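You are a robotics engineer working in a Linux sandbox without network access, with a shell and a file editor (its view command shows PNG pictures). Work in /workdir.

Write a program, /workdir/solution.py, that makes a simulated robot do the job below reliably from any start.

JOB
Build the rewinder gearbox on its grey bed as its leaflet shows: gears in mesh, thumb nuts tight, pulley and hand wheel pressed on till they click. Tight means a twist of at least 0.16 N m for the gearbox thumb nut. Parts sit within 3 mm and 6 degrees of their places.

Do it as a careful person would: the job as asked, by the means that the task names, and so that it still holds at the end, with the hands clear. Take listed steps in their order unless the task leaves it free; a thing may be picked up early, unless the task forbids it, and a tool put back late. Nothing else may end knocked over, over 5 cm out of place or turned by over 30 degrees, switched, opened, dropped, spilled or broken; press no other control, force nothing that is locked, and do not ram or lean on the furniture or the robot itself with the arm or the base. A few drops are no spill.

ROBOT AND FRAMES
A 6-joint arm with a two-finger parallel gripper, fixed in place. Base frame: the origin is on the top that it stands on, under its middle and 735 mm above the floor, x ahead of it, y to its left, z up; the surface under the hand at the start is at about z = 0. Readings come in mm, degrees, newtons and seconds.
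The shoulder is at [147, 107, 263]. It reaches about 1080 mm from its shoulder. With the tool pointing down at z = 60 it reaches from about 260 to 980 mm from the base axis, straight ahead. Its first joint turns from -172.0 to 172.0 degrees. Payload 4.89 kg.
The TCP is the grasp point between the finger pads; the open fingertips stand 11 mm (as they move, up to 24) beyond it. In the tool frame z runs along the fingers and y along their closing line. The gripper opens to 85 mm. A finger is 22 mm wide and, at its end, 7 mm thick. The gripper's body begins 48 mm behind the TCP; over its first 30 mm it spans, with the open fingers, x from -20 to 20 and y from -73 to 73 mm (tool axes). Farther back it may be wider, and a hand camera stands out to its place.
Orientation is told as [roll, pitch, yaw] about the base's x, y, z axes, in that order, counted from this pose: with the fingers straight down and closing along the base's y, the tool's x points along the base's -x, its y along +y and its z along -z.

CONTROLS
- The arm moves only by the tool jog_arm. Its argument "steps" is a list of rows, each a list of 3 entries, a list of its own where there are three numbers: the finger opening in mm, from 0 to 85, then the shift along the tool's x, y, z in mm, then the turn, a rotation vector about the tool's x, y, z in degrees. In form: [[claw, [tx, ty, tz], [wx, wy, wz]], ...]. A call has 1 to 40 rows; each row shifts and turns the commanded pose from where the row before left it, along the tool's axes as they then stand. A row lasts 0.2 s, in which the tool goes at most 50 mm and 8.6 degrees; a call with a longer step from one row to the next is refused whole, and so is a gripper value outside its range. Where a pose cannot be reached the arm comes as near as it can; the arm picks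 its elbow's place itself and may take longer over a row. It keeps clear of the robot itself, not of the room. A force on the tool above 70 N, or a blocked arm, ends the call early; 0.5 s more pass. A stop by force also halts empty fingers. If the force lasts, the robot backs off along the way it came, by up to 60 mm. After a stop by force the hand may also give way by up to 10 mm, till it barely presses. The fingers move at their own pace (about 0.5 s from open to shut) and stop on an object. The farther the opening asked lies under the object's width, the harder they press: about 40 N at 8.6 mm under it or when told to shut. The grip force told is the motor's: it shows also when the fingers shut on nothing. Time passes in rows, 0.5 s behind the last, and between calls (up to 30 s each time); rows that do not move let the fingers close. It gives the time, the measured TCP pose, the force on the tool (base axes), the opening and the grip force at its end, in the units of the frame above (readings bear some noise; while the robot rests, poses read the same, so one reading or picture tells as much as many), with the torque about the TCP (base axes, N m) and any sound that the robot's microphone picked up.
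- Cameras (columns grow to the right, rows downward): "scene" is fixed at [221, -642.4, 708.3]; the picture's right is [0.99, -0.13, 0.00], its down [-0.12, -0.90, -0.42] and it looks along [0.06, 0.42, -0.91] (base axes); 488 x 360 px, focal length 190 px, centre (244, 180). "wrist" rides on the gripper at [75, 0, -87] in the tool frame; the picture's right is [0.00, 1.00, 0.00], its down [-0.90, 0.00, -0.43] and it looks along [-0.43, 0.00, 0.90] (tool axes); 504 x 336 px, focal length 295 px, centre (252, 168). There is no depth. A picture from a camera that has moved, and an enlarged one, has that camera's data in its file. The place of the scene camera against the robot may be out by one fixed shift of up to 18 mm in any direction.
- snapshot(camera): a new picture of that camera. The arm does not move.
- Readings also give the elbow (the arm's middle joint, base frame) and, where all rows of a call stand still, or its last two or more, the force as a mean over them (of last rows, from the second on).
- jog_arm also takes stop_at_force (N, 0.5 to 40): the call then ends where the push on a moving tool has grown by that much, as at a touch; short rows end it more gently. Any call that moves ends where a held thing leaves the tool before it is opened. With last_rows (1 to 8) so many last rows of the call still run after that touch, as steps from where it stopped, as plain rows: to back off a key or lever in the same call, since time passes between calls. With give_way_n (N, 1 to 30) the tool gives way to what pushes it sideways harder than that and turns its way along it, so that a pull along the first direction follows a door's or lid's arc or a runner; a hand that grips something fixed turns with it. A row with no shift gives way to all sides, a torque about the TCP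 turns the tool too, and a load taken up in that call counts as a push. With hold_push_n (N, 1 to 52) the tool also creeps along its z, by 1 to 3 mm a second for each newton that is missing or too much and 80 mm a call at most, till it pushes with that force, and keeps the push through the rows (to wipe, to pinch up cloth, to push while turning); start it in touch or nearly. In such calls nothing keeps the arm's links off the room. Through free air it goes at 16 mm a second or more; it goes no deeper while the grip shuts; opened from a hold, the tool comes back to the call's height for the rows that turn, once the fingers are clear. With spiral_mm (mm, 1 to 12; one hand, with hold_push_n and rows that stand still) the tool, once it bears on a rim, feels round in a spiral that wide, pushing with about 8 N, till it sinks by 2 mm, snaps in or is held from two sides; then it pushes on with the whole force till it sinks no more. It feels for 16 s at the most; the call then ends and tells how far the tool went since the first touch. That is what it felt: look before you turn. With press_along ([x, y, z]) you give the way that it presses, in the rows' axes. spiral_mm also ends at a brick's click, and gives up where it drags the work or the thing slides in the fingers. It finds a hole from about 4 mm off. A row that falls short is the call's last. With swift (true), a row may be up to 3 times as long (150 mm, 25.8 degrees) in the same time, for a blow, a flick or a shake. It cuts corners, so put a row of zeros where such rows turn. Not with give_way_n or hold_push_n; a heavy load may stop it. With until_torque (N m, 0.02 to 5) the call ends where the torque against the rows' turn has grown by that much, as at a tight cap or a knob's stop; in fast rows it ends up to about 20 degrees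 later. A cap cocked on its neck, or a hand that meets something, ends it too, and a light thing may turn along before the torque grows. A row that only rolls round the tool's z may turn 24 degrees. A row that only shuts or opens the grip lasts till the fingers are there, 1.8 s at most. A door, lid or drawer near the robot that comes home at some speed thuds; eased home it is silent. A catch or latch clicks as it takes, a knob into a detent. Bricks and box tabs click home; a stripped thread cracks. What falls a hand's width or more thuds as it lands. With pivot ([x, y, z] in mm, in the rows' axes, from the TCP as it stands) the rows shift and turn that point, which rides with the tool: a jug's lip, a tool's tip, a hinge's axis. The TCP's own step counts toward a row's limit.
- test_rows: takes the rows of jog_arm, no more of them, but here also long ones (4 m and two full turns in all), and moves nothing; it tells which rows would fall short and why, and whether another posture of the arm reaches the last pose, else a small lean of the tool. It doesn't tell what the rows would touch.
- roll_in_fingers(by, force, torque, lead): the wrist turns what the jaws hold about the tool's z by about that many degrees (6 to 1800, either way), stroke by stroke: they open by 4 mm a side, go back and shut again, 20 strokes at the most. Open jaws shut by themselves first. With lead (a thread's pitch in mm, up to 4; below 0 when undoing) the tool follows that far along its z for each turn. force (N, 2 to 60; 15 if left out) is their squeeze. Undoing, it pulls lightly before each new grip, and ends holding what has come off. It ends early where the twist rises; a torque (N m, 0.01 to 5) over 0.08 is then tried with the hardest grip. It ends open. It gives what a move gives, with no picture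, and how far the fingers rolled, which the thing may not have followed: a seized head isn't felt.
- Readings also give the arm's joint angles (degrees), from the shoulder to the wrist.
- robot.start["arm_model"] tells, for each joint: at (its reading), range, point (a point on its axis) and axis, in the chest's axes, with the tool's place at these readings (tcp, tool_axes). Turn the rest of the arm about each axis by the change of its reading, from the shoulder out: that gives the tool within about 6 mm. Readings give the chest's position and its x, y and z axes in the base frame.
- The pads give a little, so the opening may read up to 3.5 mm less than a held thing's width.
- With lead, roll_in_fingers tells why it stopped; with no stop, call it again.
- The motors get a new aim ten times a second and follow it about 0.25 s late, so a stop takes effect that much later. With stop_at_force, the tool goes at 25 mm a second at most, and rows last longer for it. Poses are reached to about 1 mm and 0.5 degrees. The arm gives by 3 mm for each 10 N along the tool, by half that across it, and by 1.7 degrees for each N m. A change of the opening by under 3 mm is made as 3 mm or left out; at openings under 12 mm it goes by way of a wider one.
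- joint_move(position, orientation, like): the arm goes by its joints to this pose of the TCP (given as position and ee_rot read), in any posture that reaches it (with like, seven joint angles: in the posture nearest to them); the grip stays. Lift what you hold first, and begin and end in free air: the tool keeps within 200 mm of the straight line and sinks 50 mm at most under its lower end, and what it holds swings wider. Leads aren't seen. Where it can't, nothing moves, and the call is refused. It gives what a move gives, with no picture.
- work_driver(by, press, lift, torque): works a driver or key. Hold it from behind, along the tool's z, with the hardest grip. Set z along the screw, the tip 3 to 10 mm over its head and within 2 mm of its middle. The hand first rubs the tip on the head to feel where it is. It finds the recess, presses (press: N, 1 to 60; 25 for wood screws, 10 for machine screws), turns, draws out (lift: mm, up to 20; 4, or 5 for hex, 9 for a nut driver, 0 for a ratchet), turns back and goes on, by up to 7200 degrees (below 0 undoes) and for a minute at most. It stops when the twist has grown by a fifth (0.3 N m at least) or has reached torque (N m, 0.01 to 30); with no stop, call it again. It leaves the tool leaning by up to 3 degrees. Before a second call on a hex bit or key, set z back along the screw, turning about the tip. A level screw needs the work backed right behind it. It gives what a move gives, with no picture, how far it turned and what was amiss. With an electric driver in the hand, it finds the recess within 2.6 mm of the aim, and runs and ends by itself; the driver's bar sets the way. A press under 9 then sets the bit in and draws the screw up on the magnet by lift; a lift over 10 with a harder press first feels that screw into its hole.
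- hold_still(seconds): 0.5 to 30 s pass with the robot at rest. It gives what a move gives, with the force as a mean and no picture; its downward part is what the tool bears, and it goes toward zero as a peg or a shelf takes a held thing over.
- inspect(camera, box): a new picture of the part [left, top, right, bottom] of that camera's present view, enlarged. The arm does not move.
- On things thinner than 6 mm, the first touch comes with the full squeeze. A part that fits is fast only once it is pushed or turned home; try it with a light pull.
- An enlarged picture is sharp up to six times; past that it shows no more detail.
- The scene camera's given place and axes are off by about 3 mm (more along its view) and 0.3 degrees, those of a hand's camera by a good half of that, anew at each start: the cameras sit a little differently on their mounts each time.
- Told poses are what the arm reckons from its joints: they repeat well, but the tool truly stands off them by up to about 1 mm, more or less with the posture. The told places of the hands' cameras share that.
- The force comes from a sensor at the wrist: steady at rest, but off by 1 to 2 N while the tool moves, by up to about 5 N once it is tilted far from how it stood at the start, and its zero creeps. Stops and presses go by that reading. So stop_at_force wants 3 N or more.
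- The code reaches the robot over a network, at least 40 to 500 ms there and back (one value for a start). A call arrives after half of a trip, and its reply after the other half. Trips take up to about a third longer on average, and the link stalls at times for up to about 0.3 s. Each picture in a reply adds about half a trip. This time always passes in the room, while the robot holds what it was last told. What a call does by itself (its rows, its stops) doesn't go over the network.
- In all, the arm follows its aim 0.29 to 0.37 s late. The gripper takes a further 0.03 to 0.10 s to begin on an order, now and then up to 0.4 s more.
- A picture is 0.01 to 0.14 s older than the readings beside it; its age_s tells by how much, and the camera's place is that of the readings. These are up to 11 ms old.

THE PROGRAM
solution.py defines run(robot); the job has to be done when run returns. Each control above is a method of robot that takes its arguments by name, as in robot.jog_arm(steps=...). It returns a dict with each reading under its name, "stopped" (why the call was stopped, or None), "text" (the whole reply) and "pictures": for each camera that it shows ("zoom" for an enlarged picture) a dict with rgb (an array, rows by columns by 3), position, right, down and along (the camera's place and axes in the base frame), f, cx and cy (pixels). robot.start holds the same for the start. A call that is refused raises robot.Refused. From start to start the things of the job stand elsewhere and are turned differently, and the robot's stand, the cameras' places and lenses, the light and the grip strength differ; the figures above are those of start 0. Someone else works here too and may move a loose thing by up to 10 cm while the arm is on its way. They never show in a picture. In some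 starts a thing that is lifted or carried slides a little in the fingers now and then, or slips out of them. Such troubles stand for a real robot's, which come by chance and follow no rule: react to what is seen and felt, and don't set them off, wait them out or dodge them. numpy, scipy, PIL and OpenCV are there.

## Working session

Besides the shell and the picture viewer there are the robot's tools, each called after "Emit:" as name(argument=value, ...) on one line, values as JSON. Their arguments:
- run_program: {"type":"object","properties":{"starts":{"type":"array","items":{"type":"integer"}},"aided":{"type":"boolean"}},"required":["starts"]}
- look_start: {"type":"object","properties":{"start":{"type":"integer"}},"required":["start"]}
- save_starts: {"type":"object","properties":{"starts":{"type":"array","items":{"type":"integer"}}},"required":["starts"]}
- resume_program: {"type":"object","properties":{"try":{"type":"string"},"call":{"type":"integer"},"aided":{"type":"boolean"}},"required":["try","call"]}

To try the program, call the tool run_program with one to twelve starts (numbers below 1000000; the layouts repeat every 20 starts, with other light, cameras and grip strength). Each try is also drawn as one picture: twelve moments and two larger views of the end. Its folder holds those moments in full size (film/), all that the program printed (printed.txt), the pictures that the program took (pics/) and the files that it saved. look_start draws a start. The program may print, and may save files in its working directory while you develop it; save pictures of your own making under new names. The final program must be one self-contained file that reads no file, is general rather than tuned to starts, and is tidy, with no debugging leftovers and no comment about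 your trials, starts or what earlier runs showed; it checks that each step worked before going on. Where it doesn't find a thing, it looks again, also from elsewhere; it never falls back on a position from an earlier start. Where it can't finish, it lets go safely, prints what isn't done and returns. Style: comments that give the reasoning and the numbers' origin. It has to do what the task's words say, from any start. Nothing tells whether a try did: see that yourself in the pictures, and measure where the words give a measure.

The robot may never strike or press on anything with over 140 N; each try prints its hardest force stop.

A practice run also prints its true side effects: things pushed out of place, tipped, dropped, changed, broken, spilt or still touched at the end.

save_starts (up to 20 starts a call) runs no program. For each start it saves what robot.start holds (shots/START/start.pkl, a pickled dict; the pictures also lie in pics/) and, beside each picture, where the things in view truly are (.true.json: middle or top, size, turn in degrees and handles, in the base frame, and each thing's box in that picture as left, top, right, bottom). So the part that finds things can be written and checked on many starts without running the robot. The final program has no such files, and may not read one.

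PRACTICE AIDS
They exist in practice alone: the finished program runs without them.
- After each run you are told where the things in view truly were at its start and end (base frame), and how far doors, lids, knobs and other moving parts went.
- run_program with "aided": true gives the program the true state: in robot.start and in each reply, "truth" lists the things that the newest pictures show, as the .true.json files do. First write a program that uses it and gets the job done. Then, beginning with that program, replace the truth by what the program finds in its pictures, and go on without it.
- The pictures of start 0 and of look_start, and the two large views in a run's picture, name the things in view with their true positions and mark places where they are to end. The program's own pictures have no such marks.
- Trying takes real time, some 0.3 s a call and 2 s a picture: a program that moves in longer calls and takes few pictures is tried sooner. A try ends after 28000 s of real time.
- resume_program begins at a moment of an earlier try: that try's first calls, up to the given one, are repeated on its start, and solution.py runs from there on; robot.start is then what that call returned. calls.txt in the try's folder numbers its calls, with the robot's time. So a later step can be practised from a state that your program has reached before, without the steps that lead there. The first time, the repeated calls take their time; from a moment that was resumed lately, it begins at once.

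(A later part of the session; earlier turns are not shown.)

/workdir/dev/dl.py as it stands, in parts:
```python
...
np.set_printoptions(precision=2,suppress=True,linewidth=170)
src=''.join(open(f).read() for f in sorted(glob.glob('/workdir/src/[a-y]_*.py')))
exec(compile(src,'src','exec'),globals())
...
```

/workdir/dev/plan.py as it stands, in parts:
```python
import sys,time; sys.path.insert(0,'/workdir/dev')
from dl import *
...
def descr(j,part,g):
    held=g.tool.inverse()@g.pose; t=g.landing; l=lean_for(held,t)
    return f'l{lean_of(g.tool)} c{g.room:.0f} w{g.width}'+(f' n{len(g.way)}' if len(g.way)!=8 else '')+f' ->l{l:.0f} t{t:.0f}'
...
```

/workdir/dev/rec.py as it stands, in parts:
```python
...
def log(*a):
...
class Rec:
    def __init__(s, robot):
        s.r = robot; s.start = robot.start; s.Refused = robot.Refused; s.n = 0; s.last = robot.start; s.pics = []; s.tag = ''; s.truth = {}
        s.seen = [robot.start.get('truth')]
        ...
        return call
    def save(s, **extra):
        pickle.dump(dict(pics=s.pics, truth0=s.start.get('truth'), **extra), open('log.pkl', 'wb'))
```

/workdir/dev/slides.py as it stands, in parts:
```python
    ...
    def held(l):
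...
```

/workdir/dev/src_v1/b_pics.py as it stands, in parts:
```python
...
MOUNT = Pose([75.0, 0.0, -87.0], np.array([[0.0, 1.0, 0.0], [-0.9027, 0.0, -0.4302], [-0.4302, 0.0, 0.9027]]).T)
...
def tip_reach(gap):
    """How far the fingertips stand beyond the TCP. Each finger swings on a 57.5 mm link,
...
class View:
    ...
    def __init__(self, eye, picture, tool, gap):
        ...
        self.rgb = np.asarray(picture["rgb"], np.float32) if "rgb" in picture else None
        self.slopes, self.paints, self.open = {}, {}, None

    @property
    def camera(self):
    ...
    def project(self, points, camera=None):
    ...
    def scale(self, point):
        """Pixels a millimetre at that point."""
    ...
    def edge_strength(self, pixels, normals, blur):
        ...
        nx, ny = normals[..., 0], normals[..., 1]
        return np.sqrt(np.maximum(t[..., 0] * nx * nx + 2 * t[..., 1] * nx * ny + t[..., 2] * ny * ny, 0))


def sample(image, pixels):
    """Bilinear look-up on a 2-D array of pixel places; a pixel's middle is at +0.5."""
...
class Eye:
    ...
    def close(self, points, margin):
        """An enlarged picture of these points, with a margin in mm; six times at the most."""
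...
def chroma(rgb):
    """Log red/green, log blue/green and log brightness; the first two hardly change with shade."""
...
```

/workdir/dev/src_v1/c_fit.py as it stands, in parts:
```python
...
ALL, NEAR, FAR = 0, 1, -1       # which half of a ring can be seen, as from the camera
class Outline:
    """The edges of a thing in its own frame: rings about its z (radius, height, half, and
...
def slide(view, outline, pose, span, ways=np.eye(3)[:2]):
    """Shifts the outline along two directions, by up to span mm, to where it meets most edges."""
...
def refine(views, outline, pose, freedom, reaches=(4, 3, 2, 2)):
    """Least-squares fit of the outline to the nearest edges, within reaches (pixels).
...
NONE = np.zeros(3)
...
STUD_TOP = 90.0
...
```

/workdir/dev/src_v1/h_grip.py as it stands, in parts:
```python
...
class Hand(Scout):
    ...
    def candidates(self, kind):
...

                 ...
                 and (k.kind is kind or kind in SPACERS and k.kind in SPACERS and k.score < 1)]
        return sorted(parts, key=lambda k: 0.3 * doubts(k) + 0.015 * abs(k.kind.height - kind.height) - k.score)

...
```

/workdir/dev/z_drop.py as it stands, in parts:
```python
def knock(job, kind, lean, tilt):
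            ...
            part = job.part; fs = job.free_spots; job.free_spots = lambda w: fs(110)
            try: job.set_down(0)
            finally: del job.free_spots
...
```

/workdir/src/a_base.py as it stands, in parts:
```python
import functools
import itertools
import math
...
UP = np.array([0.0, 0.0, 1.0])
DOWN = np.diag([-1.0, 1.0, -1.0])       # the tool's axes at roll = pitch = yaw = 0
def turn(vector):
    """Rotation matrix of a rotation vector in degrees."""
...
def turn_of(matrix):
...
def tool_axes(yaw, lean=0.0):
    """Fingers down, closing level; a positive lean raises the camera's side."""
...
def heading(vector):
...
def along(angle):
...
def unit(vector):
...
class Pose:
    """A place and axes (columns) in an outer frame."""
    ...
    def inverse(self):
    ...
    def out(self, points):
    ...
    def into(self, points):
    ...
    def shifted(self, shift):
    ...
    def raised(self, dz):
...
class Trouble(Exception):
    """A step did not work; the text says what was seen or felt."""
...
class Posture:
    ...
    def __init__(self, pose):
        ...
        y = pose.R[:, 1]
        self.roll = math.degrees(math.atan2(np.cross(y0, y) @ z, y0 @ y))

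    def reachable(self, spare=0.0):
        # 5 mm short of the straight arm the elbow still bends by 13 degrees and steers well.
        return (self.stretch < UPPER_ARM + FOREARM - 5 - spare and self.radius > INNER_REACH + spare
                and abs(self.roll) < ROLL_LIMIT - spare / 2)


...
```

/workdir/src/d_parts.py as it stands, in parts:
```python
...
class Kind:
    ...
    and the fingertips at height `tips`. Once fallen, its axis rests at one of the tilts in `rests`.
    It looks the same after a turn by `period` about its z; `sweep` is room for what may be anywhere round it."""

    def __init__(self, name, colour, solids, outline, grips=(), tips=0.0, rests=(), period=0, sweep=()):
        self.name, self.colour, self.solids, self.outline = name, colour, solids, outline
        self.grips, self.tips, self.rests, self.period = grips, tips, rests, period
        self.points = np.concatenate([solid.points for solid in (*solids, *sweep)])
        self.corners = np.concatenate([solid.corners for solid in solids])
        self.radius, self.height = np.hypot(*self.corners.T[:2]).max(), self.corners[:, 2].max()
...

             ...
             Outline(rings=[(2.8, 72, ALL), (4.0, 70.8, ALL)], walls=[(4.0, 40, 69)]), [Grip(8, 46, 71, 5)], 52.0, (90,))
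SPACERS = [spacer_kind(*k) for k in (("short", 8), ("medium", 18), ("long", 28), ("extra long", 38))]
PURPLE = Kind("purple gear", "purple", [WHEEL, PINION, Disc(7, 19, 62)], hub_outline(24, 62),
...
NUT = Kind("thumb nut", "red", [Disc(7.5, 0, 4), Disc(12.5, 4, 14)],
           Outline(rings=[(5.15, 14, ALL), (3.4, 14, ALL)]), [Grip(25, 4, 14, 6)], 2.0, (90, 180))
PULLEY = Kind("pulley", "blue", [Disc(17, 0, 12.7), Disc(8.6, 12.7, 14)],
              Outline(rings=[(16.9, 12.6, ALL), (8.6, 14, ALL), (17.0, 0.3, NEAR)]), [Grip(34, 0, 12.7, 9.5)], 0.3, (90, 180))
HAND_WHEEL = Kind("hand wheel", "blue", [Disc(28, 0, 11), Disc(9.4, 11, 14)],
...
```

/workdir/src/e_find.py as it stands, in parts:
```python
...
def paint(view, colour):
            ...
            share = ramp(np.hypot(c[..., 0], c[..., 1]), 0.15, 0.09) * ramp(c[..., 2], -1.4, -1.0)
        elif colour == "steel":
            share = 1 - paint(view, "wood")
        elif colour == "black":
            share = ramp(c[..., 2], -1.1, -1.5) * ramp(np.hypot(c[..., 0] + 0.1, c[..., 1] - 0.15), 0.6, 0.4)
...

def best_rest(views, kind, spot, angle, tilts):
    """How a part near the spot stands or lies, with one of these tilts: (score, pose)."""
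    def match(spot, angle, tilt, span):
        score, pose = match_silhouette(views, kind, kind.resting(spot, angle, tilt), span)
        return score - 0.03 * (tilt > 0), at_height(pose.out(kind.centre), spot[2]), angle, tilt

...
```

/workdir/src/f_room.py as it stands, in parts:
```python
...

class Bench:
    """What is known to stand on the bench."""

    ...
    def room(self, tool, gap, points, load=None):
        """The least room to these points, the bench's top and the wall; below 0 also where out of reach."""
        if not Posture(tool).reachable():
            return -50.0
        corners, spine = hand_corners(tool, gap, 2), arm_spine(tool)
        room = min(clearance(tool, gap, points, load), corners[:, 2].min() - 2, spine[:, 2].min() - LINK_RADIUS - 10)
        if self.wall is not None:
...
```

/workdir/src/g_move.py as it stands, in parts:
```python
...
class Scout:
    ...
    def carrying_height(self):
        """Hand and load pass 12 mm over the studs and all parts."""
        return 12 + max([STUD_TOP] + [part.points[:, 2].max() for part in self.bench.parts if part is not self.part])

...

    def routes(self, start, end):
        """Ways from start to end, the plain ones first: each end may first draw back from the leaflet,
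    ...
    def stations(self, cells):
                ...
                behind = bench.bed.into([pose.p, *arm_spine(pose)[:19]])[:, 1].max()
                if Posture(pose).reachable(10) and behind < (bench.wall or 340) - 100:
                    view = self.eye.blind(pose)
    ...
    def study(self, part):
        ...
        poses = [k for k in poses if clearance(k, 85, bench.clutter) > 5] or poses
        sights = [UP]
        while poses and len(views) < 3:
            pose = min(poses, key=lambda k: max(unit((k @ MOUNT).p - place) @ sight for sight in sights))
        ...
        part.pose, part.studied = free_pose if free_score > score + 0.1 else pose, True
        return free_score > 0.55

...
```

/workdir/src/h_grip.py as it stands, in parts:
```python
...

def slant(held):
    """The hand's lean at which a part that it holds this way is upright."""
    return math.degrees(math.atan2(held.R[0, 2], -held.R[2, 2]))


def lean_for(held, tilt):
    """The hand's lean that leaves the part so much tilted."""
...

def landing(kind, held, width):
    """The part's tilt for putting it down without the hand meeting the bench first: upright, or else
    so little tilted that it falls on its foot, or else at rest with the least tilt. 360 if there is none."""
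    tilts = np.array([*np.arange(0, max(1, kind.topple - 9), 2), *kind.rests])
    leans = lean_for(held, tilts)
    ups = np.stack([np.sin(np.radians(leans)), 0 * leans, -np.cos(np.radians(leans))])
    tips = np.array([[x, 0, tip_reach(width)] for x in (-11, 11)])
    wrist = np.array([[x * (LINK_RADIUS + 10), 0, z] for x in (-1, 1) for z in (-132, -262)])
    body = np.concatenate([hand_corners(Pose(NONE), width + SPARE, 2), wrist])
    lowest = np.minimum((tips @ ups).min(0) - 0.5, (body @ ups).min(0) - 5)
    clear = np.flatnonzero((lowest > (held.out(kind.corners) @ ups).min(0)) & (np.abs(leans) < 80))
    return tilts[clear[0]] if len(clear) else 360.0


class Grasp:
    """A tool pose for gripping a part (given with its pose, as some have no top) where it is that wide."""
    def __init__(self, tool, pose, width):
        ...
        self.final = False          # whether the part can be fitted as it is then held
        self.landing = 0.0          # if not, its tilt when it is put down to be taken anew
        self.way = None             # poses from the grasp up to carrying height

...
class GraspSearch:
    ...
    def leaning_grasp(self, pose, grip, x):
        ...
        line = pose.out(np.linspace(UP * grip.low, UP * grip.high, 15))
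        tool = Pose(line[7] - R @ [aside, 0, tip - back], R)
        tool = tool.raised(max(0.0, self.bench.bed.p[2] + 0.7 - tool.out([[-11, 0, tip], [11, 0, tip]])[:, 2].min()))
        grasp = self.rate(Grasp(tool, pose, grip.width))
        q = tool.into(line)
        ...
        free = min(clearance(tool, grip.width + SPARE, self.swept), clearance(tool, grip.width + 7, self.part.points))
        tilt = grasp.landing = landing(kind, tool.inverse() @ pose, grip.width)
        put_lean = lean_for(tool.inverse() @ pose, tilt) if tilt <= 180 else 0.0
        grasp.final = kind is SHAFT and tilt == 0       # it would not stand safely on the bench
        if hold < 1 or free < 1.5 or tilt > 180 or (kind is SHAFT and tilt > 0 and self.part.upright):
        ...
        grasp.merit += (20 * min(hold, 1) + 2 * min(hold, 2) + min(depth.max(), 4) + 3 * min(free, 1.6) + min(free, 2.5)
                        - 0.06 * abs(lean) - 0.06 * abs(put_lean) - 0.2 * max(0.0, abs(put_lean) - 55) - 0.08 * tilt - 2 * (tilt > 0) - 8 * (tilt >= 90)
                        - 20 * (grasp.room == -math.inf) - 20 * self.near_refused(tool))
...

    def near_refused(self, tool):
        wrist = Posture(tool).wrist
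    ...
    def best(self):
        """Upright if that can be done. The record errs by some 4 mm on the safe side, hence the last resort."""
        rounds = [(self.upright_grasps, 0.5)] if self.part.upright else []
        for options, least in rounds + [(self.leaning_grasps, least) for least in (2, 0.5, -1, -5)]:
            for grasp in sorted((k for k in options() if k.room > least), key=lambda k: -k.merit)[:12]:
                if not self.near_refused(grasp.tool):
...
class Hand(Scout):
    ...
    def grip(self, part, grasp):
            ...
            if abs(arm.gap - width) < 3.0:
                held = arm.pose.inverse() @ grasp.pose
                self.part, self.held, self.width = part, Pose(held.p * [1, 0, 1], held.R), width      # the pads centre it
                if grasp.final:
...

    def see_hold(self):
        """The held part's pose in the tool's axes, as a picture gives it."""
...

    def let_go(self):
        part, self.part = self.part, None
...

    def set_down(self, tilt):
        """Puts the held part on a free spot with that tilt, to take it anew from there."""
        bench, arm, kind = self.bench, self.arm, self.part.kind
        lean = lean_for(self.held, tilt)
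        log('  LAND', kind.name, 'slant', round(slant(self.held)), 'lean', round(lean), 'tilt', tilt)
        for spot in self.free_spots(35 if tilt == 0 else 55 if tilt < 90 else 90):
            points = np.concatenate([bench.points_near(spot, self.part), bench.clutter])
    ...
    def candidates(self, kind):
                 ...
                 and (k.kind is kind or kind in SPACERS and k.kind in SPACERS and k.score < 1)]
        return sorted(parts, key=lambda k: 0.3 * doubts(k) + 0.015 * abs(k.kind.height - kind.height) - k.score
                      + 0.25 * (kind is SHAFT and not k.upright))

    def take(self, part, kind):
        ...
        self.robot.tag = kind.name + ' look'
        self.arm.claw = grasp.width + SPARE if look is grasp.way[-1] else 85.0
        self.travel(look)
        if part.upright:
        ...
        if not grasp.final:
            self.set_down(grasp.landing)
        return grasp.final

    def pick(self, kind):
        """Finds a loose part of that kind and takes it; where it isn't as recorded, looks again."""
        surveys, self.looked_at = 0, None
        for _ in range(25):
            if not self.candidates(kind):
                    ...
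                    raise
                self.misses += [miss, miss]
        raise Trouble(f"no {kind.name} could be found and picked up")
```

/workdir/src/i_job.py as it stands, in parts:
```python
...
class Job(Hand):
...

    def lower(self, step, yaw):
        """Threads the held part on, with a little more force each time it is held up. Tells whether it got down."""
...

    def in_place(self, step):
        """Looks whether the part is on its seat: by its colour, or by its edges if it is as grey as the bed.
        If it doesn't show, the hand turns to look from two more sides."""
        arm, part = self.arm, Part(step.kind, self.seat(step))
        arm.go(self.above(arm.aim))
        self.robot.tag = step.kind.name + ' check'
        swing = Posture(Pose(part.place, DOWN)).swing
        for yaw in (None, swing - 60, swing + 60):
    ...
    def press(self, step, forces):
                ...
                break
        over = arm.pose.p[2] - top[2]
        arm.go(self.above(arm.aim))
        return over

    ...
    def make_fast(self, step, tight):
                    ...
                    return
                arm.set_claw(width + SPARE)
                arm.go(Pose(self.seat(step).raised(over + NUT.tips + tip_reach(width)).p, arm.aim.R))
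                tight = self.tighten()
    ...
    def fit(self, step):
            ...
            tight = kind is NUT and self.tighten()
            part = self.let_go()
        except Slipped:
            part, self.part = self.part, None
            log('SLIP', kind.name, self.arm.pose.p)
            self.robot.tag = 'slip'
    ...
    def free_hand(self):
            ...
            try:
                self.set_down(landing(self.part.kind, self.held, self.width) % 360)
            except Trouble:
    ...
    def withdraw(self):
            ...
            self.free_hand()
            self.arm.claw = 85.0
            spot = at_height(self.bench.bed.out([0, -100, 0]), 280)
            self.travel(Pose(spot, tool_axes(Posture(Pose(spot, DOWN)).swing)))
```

View /workdir/view/a.png

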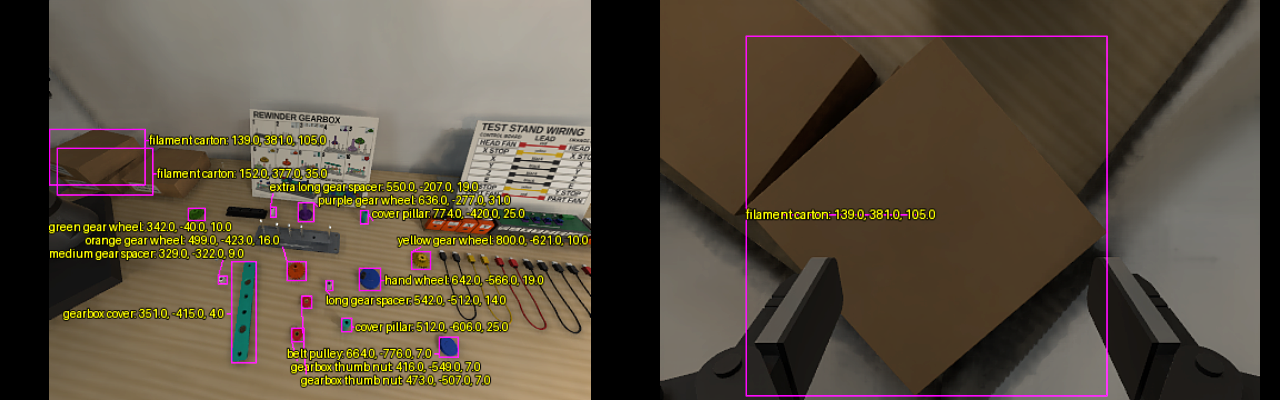

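```bash
cd /workdir; cp -r src dev/src_v2; cat > dev/ed.py <<'E'
def sub(f,a,b):
    f='/workdir/src/'+f+'.py'; s=open(f).read(); assert s.count(a)==1,(f,a[:60],s.count(a)); open(f,'w').write(s.replace(a,b))
def cut(f,a,b,new):
    f='/workdir/src/'+f+'.py'; s=open(f).read(); assert s.count(a)==1,(f,a,s.count(a)); i=s.index(a); j=s.index(b,i) if b else len(s); open(f,'w').write(s[:i]+new+s[j:])
E
python - <<'E'
import sys; sys.path.insert(0,'/workdir/dev')
from ed import *
# ---- posture limits
sub('a_base','''        self.roll = math.degrees(math.atan2(np.cross(y0, y) @ z, y0 @ y))
''','''        self.roll = math.degrees(math.atan2(np.cross(y0, y) @ z, y0 @ y))
        self.sideways = math.degrees(math.asin(np.clip(z @ left, -1, 1)))
        link, forearm = self.wrist - self.forearm_end - WRIST_ASIDE * left, self.forearm_end - self.elbow
        self.nod = math.degrees(math.atan2(np.cross(link, forearm) @ left, link @ forearm))
''')
sub('a_base','''        return (self.stretch < UPPER_ARM + FOREARM - 5 - spare and self.radius > INNER_REACH + spare
                and abs(self.roll) < ROLL_LIMIT - spare / 2)''','''        # With the tool 90 degrees sideways two wrist joints line up; the first of them ends at a nod of -156.
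        return (self.stretch < UPPER_ARM + FOREARM - 5 - spare and self.radius > INNER_REACH + spare
                and abs(self.roll) < ROLL_LIMIT - spare / 2 and abs(self.sideways) < 60 and abs(self.nod) < 140)''')
sub('f_room','''        if not Posture(tool).reachable():
            return -50.0
        corners, spine = hand_corners(tool, gap, 2), arm_spine(tool)
''','''        if not Posture(tool).reachable() or abs(self.bed.into(tool.p)[0]) > HALF_SPAN:
            return -50.0
        corners, spine = hand_corners(tool, gap, 2), arm_spine(tool)
        # test_rows takes no heed of the fingers' opening, so the open hand is kept off the forearm here.
        if cdist(hand_corners(tool, 85.0), spine[-14:]).min() < 2 * LINK_RADIUS:
            return -50.0
''')
sub('f_room','''class Bench:
''','''HALF_SPAN = 600.0       # the hand keeps this near to the bed; as far off stands the robot, at the bench's end


class Bench:
''')
sub('g_move','''                if Posture(pose).reachable(10) and behind < (bench.wall or 340) - 100:''','''                if Posture(pose).reachable(10) and behind < (bench.wall or 340) - 100 and abs(bench.bed.into(pose.p)[0]) < HALF_SPAN:''')
# ---- open only after rising
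sub('g_move','''    def routes(self''','''    def rise(self, claw=None):
        """Lifts the hand over all parts; only there do the fingers change their opening."""
        self.arm.go(self.above(self.arm.aim))
        if claw is not None and claw != self.arm.claw:
            self.arm.set_claw(claw)

    def routes(self''')
sub('g_move','''        self.arm.claw = 85.0
        options, wanted''','''        self.rise(85.0)
        options, wanted''')
sub('h_grip','''        self.arm.claw = grasp.width + SPARE if look is grasp.way[-1] else 85.0
''','''        self.rise(grasp.width + SPARE if look is grasp.way[-1] else 85.0)
''')
# ---- twin pictures
sub('b_pics','''        self.slopes, self.paints, self.open = {}, {}, None
''','''        self.slopes, self.paints, self.open = {}, {}, None
        self.twin = None        # the same framing over another background: then only edges in both count
''')
sub('b_pics','''        return np.sqrt(np.maximum(t[..., 0] * nx * nx + 2 * t[..., 1] * nx * ny + t[..., 2] * ny * ny, 0))
''','''        strength = np.sqrt(np.maximum(t[..., 0] * nx * nx + 2 * t[..., 1] * nx * ny + t[..., 2] * ny * ny, 0))
        return strength if self.twin is None else np.minimum(strength, self.twin.edge_strength(pixels, normals, blur))
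''')
# ---- kinds
sub('d_parts','''    It looks the same after a turn by `period` about its z; `sweep` is room for what may be anywhere round it."""

    def __init__(self, name, colour, solids, outline, grips=(), tips=0.0, rests=(), period=0, sweep=()):
        self.name, self.colour, self.solids, self.outline = name, colour, solids, outline
        self.grips, self.tips, self.rests, self.period = grips, tips, rests, period
''','''    It looks the same after a turn by `period` about its z; `sweep` is room for what may be anywhere round it.
    `marked` is 1 if only its top, -1 if only its foot has a middle that stands out from its paint."""

    def __init__(self, name, colour, solids, outline, grips=(), tips=0.0, rests=(), period=0, sweep=(), marked=0):
        self.name, self.colour, self.solids, self.outline = name, colour, solids, outline
        self.grips, self.tips, self.rests, self.period, self.marked = grips, tips, rests, period, marked
''')
sub('d_parts','[Grip(25, 4, 14, 6)], 2.0, (90, 180))','[Grip(25, 4, 14, 6)], 2.0, (90, 180), marked=1)')
sub('d_parts','[Grip(34, 0, 12.7, 9.5)], 0.3, (90, 180))','\n              [Grip(34, 0, 12.7, 9.5)], 0.3, (90, 180), marked=-1)')
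sub('d_parts','''SPACERS = [spacer_kind''','''FREE_SHAFT = Outline(rings=[*SHAFT.outline.rings, (4.0, 1.2, NEAR)], walls=[(4.0, 3, 69)])      # out of any hole
SPACERS = [spacer_kind''')
sub('e_find','''        elif colour == "steel":
            share = 1 - paint(view, "wood")
''','''        elif colour == "steel":     # a quarter of it mirrors the bench
            share = (1 - paint(view, "wood")) / 0.75
''')
sub('e_find','''def best_rest(views''','''def right_way_round(views, kind, pose):
    """From -1 to 1: whether the faces that close pictures show are marked or plain as this pose would have them."""
    votes, weight = 0.0, 0.5
    for view in views:
        facing = unit(view.camera.p - pose.p) @ pose.R[:, 2]
        pixels = view.project(pose.out([circle(r, kind.height * (facing > 0), 16) for r in (1.5, 3, 4.5, 5.5, 9, 10.5)]))
        if view.scale(pose.p) > 1.5 and sample(view.open, pixels).mean() > 0.9:
            colours = chroma(sample(view.rgb, pixels))
            marked = np.mean(np.linalg.norm(colours[:4] - np.median(colours[4:], (0, 1)), axis=-1) > 0.5)
            votes, weight = votes + (2 * marked - 1) * facing * kind.marked, weight + abs(facing)
    return votes / weight


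def best_rest(views''')
sub('e_find','''        return score - 0.03 * (tilt > 0), at_height''','''        if kind.marked and score > 0.3:
            score += 0.15 * right_way_round(views, kind, pose)
        return score - 0.03 * (tilt > 0), at_height''')
sub('g_move','''        self.arm.claw = 85.0
        points, views = bench.points_near(place), []
''','''        self.rise(85.0)
        points, others, views = bench.points_near(place), cKDTree(bench.points(part)), []
''')
sub('g_move','''        sights = [UP]
''','''        poses = [k for k in poses if others.query(np.linspace(place, (k @ MOUNT).p, 30)[3:])[0].min() > 12] or poses
        sights = [UP]
''')
sub('g_move','''        return free_score > 0.55''','''        return free_score > 0.5''')
# ---- grasps
cut('h_grip','def lean_for(','class Grasp:','''def landing(kind, held, width):
    """The hand's lean and the part's tilt for putting it down without the hand meeting the bench first: upright,
    or else so little tilted that it falls on its foot, or else at rest with the least tilt. 360 if there is none."""
    tilts = np.array([*np.arange(0, max(1, kind.topple - 9), 2), *kind.rests])
    leans = slant(held) - np.sign(slant(held)) * tilts
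    ups = np.stack([np.sin(np.radians(leans)), 0 * leans, -np.cos(np.radians(leans))])
    tips = np.array([[x, 0, tip_reach(width)] for x in (-11, 11)])
    wrist = np.array([[x * (LINK_RADIUS + 10), 0, z] for x in (-1, 1) for z in (-132, -262)])
    body = np.concatenate([hand_corners(Pose(NONE), width + SPARE, 2), wrist])
    lowest = np.minimum((tips @ ups).min(0) - 0.5, (body @ ups).min(0) - 5)
    clear = np.flatnonzero((lowest > (held.out(kind.corners) @ ups).min(0)) & (np.abs(leans) < MOST_LEAN))
    return (leans[clear[0]], tilts[clear[0]]) if len(clear) else (0.0, 360.0)


''')
sub('h_grip','''

def slant(held):''','''MOST_LEAN = 58.0    # so far the wrist can lean every way


def slant(held):''')
sub('h_grip','''        self.landing = 0.0          # if not, its tilt when it is put down to be taken anew
''','''        self.landing = (0.0, 0.0)   # if not, the hand's lean and the part's tilt for putting it down
''')
sub('h_grip','''        tilt = grasp.landing = landing(kind, tool.inverse() @ pose, grip.width)
        put_lean = lean_for(tool.inverse() @ pose, tilt) if tilt <= 180 else 0.0
''','''        put_lean, tilt = grasp.landing = landing(kind, tool.inverse() @ pose, grip.width)
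''')
sub('h_grip',' - 0.2 * max(0.0, abs(put_lean) - 55)','')
sub('h_grip','''    def near_refused(self''','''    def end_grasps(self):
        """A part that has rolled up against something is taken by its ends and laid elsewhere."""
        kind, pose = self.part.kind, self.part.pose
        if abs(tilt_of(pose) - 90) < 6:
            tip, middle = tip_reach(kind.height), pose.out(UP * kind.height / 2)
            for side, lean, aside in itertools.product((-90, 90), range(-30, 41, 10), (-8, -4, 0, 4, 8)):
                R = tool_axes(heading(pose.R[:, 2]) + side, lean)
                tool = Pose(middle - R @ [aside, 0, tip - 7], R)
                grasp = self.rate(Grasp(self.off_bench(tool, tip), pose, kind.height))
                grasp.merit -= 0.1 * abs(lean) + 0.2 * abs(aside)
                grasp.landing = (lean, 90.0)
                if tip - grasp.tool.into(middle)[2] > 2:
                    yield grasp

    def off_bench(self, tool, tip):
        lowest = tool.out([[-11, 0, tip], [11, 0, tip]])[:, 2].min()
        return tool.raised(max(0.0, self.bench.bed.p[2] + 0.7 - lowest))

    def near_refused(self''')
sub('h_grip','''        tool = Pose(line[7] - R @ [aside, 0, tip - back], R)
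        tool = tool.raised(max(0.0, self.bench.bed.p[2] + 0.7 - tool.out([[-11, 0, tip], [11, 0, tip]])[:, 2].min()))
''','''        tool = self.off_bench(Pose(line[7] - R @ [aside, 0, tip - back], R), tip)
''')
sub('h_grip','''        rounds = [(self.upright_grasps, 0.5)] if self.part.upright else []
        for options, least in rounds + [(self.leaning_grasps, least) for least in (2, 0.5, -1, -5)]:
''','''        leaning, ends = self.leaning_grasps, self.end_grasps
        rounds = [(self.upright_grasps, 0.5)] if self.part.upright else []
        for options, least in rounds + [(leaning, 2), (leaning, 0.5), (ends, 0.5), (leaning, -1), (ends, -3), (leaning, -5)]:
''')
cut('h_grip','''                held = arm.pose.inverse() @ grasp.pose
''','''            else:
                arm.set_claw(width + SPARE)''','''                self.part, self.held, self.width = part, arm.pose.inverse() @ grasp.pose, width
                if grasp.final:
                    self.note_hold()
''')
cut('h_grip','    def see_hold(self):','    def let_go(','''    def hold_picture(self):
        kind = self.part.kind
        return self.eye.close((self.arm.pose @ self.held).out(kind.points[np.abs(kind.points[:, 0]) < 60]), 10)

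    def see_hold(self, view, ways, span, spreads):
        """The held part's pose in the tool's axes by the picture, or None. It is searched along two ways,
        then fitted within the spreads: mm downward and level between the pads, and degrees of turn in them."""
        tool, kind = view.tool, self.part.kind
        outline, y = FREE_SHAFT if kind is SHAFT else kind.outline, tool.R[:, 1]
        found, score = slide(view, outline, tool @ self.held @ self.bias, span, ways)
        freedom = [(spreads[0] * UP, NONE), (spreads[1] * np.cross(y, UP), NONE), (0.5 * y, NONE), (NONE, spreads[2] * y)]
        found, share = refine([view], outline, found, freedom, (5, 4, 3, 2, 2))
        log('  seehold', round(score, 2), round(share, 2))
        return tool.inverse() @ found if score > 0.25 else None

    def note_hold(self):
        """The pads centre a part and square it up. What the picture then makes of its pose is the fit's own error."""
        axis, y = self.held.R[:, 2], self.arm.pose.R[:, 1]
        self.held = Pose(self.held.p * [1, 0, 1], turn(np.degrees(np.cross(axis, unit(axis * [1, 0, 1])))) @ self.held.R)
        self.bias = Pose(NONE)
        seen = self.see_hold(self.hold_picture(), np.array([np.cross(y, UP), y]), 2.5, (2, 2, 1))
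        if seen is not None and np.linalg.norm(seen.p - self.held.p) < 2.5:
            self.bias = self.held.inverse() @ seen

    def check_hold(self, felt):
        """A part may have slid in the fingers, most likely downward, unless its height was just felt.
        Two pictures, 14 mm over each other, keep the edges of the background out of the fit."""
        arm, first = self.arm, self.hold_picture()
        arm.go(arm.aim.raised(-14))
        view, y = self.hold_picture(), arm.pose.R[:, 1]
        if arm.gap < self.width - 4.5:
            raise Slipped("it is no longer in the fingers")
        view.twin = first
        if felt:
            seen = self.see_hold(view, np.array([np.cross(y, UP), y]), 6, (0.5, 3, 3))
        else:
            seen = self.see_hold(view, np.array([UP, y]), 12, (3, 1.5, 2))
        if seen is not None:
            seen = seen @ self.bias.inverse()
            log('  hold', seen.p - self.held.p, turn_of(seen.R @ self.held.R.T)[1].round(1), 'bias', self.bias.p)
            self.robot.note('hold', self.part.kind.name, self.held, self.bias)
            self.held = seen

''')
sub('h_grip','''    def set_down(self, tilt):
        """Puts the held part on a free spot with that tilt, to take it anew from there."""
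        bench, arm, kind = self.bench, self.arm, self.part.kind
        lean = lean_for(self.held, tilt)
''','''    def set_down(self, lean, tilt, wanted=35.0):
        """Puts the held part on a free spot with the hand at that lean, to take it anew from there."""
        bench, arm, kind = self.bench, self.arm, self.part.kind
''')
sub('h_grip','self.free_spots(35 if tilt == 0 else 55 if tilt < 90 else 90)','self.free_spots(wanted + (0 if tilt == 0 else 20 if tilt < 90 else 55))')
sub('h_grip','''                    part = self.let_go()
                    if tilt == 0:
''','''                    part = self.let_go()
                    part.studied = False
                    if tilt == 0:
''')
sub('h_grip',"self.set_down(grasp.landing)","self.set_down(*grasp.landing)")
sub('h_grip','''- k.score
                      + 0.25 * (kind is SHAFT and not k.upright))''','- k.score)')
sub('h_grip','''    def pick(self, kind):
        """Finds a loose part of that kind and takes it; where it isn't as recorded, looks again."""
        surveys, self.looked_at = 0, None
''','''    def make_room(self, part):
        """Moves the nearest standing part aside that may be in the hand's way. Tells whether there was one."""
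        others = [k for k in self.bench.parts if k is not part and not k.fitted and k.upright and k.kind not in (SHAFT, RACK)]
        for other in sorted(others, key=lambda k: cdist(k.points, part.points).min()):
            if cdist(other.points, part.points).min() < 60:
                with contextlib.suppress(Missing, NoWay):
                    if self.take(other, other.kind):
                        self.set_down(0.0, 0.0, 80.0)
                    return True
                if self.part is not None:
                    raise NoWay(f"there is no free spot for the {other.kind.name}")
        return False

    def pick(self, kind):
        """Finds a loose part of that kind and takes it; where it isn't as recorded, looks again."""
        surveys, moved, self.looked_at = 0, 0, None
''')
sub('h_grip','''                    raise
                self.misses += [miss, miss]''','''                    raise
                moved += 1
                if moved > 3 or not self.make_room(part):
                    self.misses += [miss, miss]''')
sub('a_base','import functools\n','import contextlib\nimport functools\n')
sub('g_move','return 12 + max([STUD_TOP]','return 16 + max([STUD_TOP]')
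sub('g_move','pass 12 mm over','pass 16 mm over')
# ---- job
cut('i_job','    def lower(self','    def in_place(','''    def foot(self):
        """Where the held part's foot is, in the bed's frame."""
        return self.bench.bed.into((self.arm.pose @ self.held).p)

    def reckon_foot(self, foot):
        """Corrects the hold by what a touch has shown."""
        self.held = self.held.shifted(self.arm.pose.R.T @ self.bench.bed.R @ (foot - self.foot()))

    def lower(self, step, yaw):
        """Threads the held part on, with a little more force each time it is held up. Tells whether it got down."""
        arm, depth, twist = self.arm, step.seat + step.rest, 0.0
        for attempt, next_twist in enumerate((5, -5, 9, -9, 2.5, -2.5, 7)):
            arm.feel(self.over(step, depth - 4, yaw + twist), min(7 + 3 * attempt, 16))
            z = self.foot()[2]
            log('  foot', self.foot() - [step.u, 0, depth], 'F', self.bench.bed.R.T @ arm.force)
            if z < depth + 2.0:
                return True
            if z > step.entry - 5:
                # It stands on the rim. Feeling round would twist a shaft out of the fingers.
                if attempt > 1 or z > step.entry + 2 or step.kind is SHAFT:
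                    return False
                arm.jog(arm.still(3), hold_push_n=8, spiral_mm=4, press_along=(arm.pose.R.T @ -UP).tolist())
                if self.foot()[2] < z - 1.5:
                    self.reckon_foot([step.u, 0, self.foot()[2]])
            elif step.kind in GEARS:        # it stands on its neighbour's teeth, which are 15 degrees apart
                twist = next_twist
                arm.go(self.over(step, z + 2.5, yaw + twist))
            elif attempt > 2:
                return False
        return False

    def put_on(self, step):
        """Fetches the part and lowers it to its place; the fingers still hold it then."""
        arm, felt = self.arm, False
        self.pick(step.kind)
        yaw = self.plan_yaw(step)
        self.travel(self.over(step, step.entry + 30, yaw))
        self.robot.tag = step.kind.name + ' over'
        arm.heard.clear()
        for aside in (0, 0, 1.8, -1.8, 3.5, -3.5):      # the pads fix it one way; the other way it is tried farther out
            self.check_hold(felt)
            self.reckon_foot(self.foot() + aside * along(yaw) @ self.bench.bed.R)
            arm.go(self.over(step, step.entry + 5, yaw))
            if self.lower(step, yaw):
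                return
            u, v, z = self.foot()
            felt = z > step.entry - 5
            if z > step.entry + 1.5:
                self.reckon_foot([u, v, step.entry])
            arm.go(arm.aim.raised(step.entry + 30 - self.foot()[2]))
        raise Trouble(f"the {step.kind.name} does not go on")

''')
sub('i_job','''        arm, part = self.arm, Part(step.kind, self.seat(step))
        arm.go(self.above(arm.aim))
''','''        part = Part(step.kind, self.seat(step))
        self.rise()
''')
sub('i_job','''        arm.go(self.above(arm.aim))
        arm.set_claw(0.0)
''','''        self.rise(0.0)
''')
sub('i_job','''        over = arm.pose.p[2] - top[2]
        arm.go(self.above(arm.aim))
''','''        over = arm.pose.p[2] - top[2]
        self.rise()
''')
sub('i_job','''                self.set_down(landing(self.part.kind, self.held, self.width) % 360)''','''                self.set_down(*landing(self.part.kind, self.held, self.width))''')
sub('i_job','''                    self.let_go()
        arm.go(self.above(arm.aim))
''','''                    self.let_go()
        self.rise(85.0)
''')
sub('i_job','''            self.arm.claw = 85.0
            spot''','''            spot''')
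s=open('/workdir/dev/plan.py').read().replace("t=g.landing; l=lean_for(held,t)","l,t=g.landing"); open('/workdir/dev/plan.py','w').write(s)
s=open('/workdir/dev/rec.py').read().replace("    def save(s,","    def note(s, *a): s.notes.append((s.n, *[(k.p, k.R) if isinstance(k, Pose) else k for k in a]))\n    def save(s,").replace("s.truth = {}","s.truth = {}; s.notes = []").replace("dict(pics=s.pics,","dict(pics=s.pics, notes=s.notes,"); open('/workdir/dev/rec.py','w').write(s)
s=open('/workdir/dev/z_drop.py').read().replace("job.set_down(0)","job.set_down(0, 0)"); open('/workdir/dev/z_drop.py','w').write(s)
E
cat > /tmp/t.py <<'E'
import sys,re; sys.path.insert(0,'/workdir/dev')
from dl import *
def info(p,r):
    t=Pose(p,Rotation.from_euler('xyz',r,degrees=True).as_matrix()@DOWN); P=Posture(t)
    return cdist(hand_corners(t,85.),arm_spine(t)[-14:]).min(),P.sideways,P.nod
print(info([428.7,-64.2,77.1],[-0.1,-71.1,-73.7]), 'j4-90 =',232.8-90); print(info([277.7,-449.4,88.6],[0,0,0]),103.83-90)
for f in glob.glob('/workdir/runs/02[2345]*/dev.txt'):
    A=[info(eval(m[1]),eval(m[2])) for m in re.finditer(r'p=(\[.*?\]) rot=(\[.*?\])',open(f).read())][::2]
    if A: A=np.array(A); print(f.split('/')[-2],A[:,0].min().round(),A[:,1].min().round(),A[:,1].max().round(),A[:,2].min().round(),A[:,2].max().round(),end=' | ')
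E
python /tmp/t.py
```

```text
(np.float64(42.69495450117031), -67.63130955295742, 142.9118442299091) j4-90 = 142.8
(np.float64(150.79227537390082), 0.0, 56.045296664468154) 13.829999999999998
022_start3 136.0 -7.0 6.0 -5.0 85.0 | 025_start12 120.0 -19.0 30.0 -16.0 99.0 | 024_start10 45.0 -54.0 33.0 -44.0 80.0 | 024_start8 13.0 -74.0 36.0 -16.0 93.0 | 023_start9 121.0 -19.0 1.0 -8.0 54.0 | 023_start7 121.0 -19.0 1.0 -8.0 84.0 | 022_start1 142.0 -6.0 21.0 -16.0 87.0 | 023_start8 120.0 -19.0 1.0 -8.0 86.0 | 024_start3 42.0 -52.0 58.0 -47.0 102.0 | 025_start14 74.0 -67.0 30.0 -16.0 80.0 | 023_start2 121.0 -19.0 1.0 -8.0 83.0 | 022_start2 121.0 -19.0 2.0 -8.0 44.0 | 025_start17 33.0 -57.0 28.0 -29.0 148.0 | 025_start18 111.0 -29.0 58.0 -16.0 64.0 | 023_start6 120.0 -19.0 17.0 -16.0 82.0 | 024_start2 14.0 -72.0 17.0 -20.0 90.0 | 023_start5 121.0 -18.0 10.0 -16.0 86.0 | 025_start13 31.0 -68.0 19.0 -16.0 176.0 | 025_start11 136.0 -8.0 44.0 -16.0 99.0 | 023_start10 120.0 -19.0 1.0 -16.0 80.0 | 022_start0 121.0 -18.0 18.0 -16.0 85.0 | 023_start4 121.0 -18.0 6.0 -8.0 81.0 | 
```

```bash
cd /workdir; ls; wc -l src/*.py dev/*.py
```

```text
dev
pics
runs
shots
solution.py
src
start0
view
   277 src/a_base.py
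   154 src/b_pics.py
   222 src/c_fit.py
   133 src/d_parts.py
   196 src/e_find.py
   124 src/f_room.py
   258 src/g_move.py
   428 src/h_grip.py
   239 src/i_job.py
    23 dev/ba0.py
    31 dev/ba1.py
     6 dev/build.py
    52 dev/dl.py
     4 dev/ed.py
    11 dev/feet.py
     6 dev/lg.py
    53 dev/lib0.py
    20 dev/mont.py
    29 dev/plan.py
    24 dev/plotlay.py
     9 dev/pm.py
    57 dev/prof.py
    30 dev/rec.py
    17 dev/slides.py
    49 dev/z_drop.py
     4 dev/z_groups.py
     8 dev/z_m1.py
    16 dev/z_m2.py
    26 dev/z_m3.py
    31 dev/z_m4.py
    99 dev/z_mech.py
    17 dev/z_run.py
    64 dev/z_survey.py
    11 dev/z_t.py
  2728 total
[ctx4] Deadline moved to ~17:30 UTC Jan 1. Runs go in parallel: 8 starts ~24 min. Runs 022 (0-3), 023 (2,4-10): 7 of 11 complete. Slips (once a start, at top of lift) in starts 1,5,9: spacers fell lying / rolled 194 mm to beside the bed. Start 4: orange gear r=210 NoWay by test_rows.
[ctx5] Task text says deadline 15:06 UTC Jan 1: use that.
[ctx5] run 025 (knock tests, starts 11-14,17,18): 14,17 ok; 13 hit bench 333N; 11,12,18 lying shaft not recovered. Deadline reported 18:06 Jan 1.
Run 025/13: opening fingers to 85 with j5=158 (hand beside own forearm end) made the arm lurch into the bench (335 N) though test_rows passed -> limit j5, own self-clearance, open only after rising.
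```

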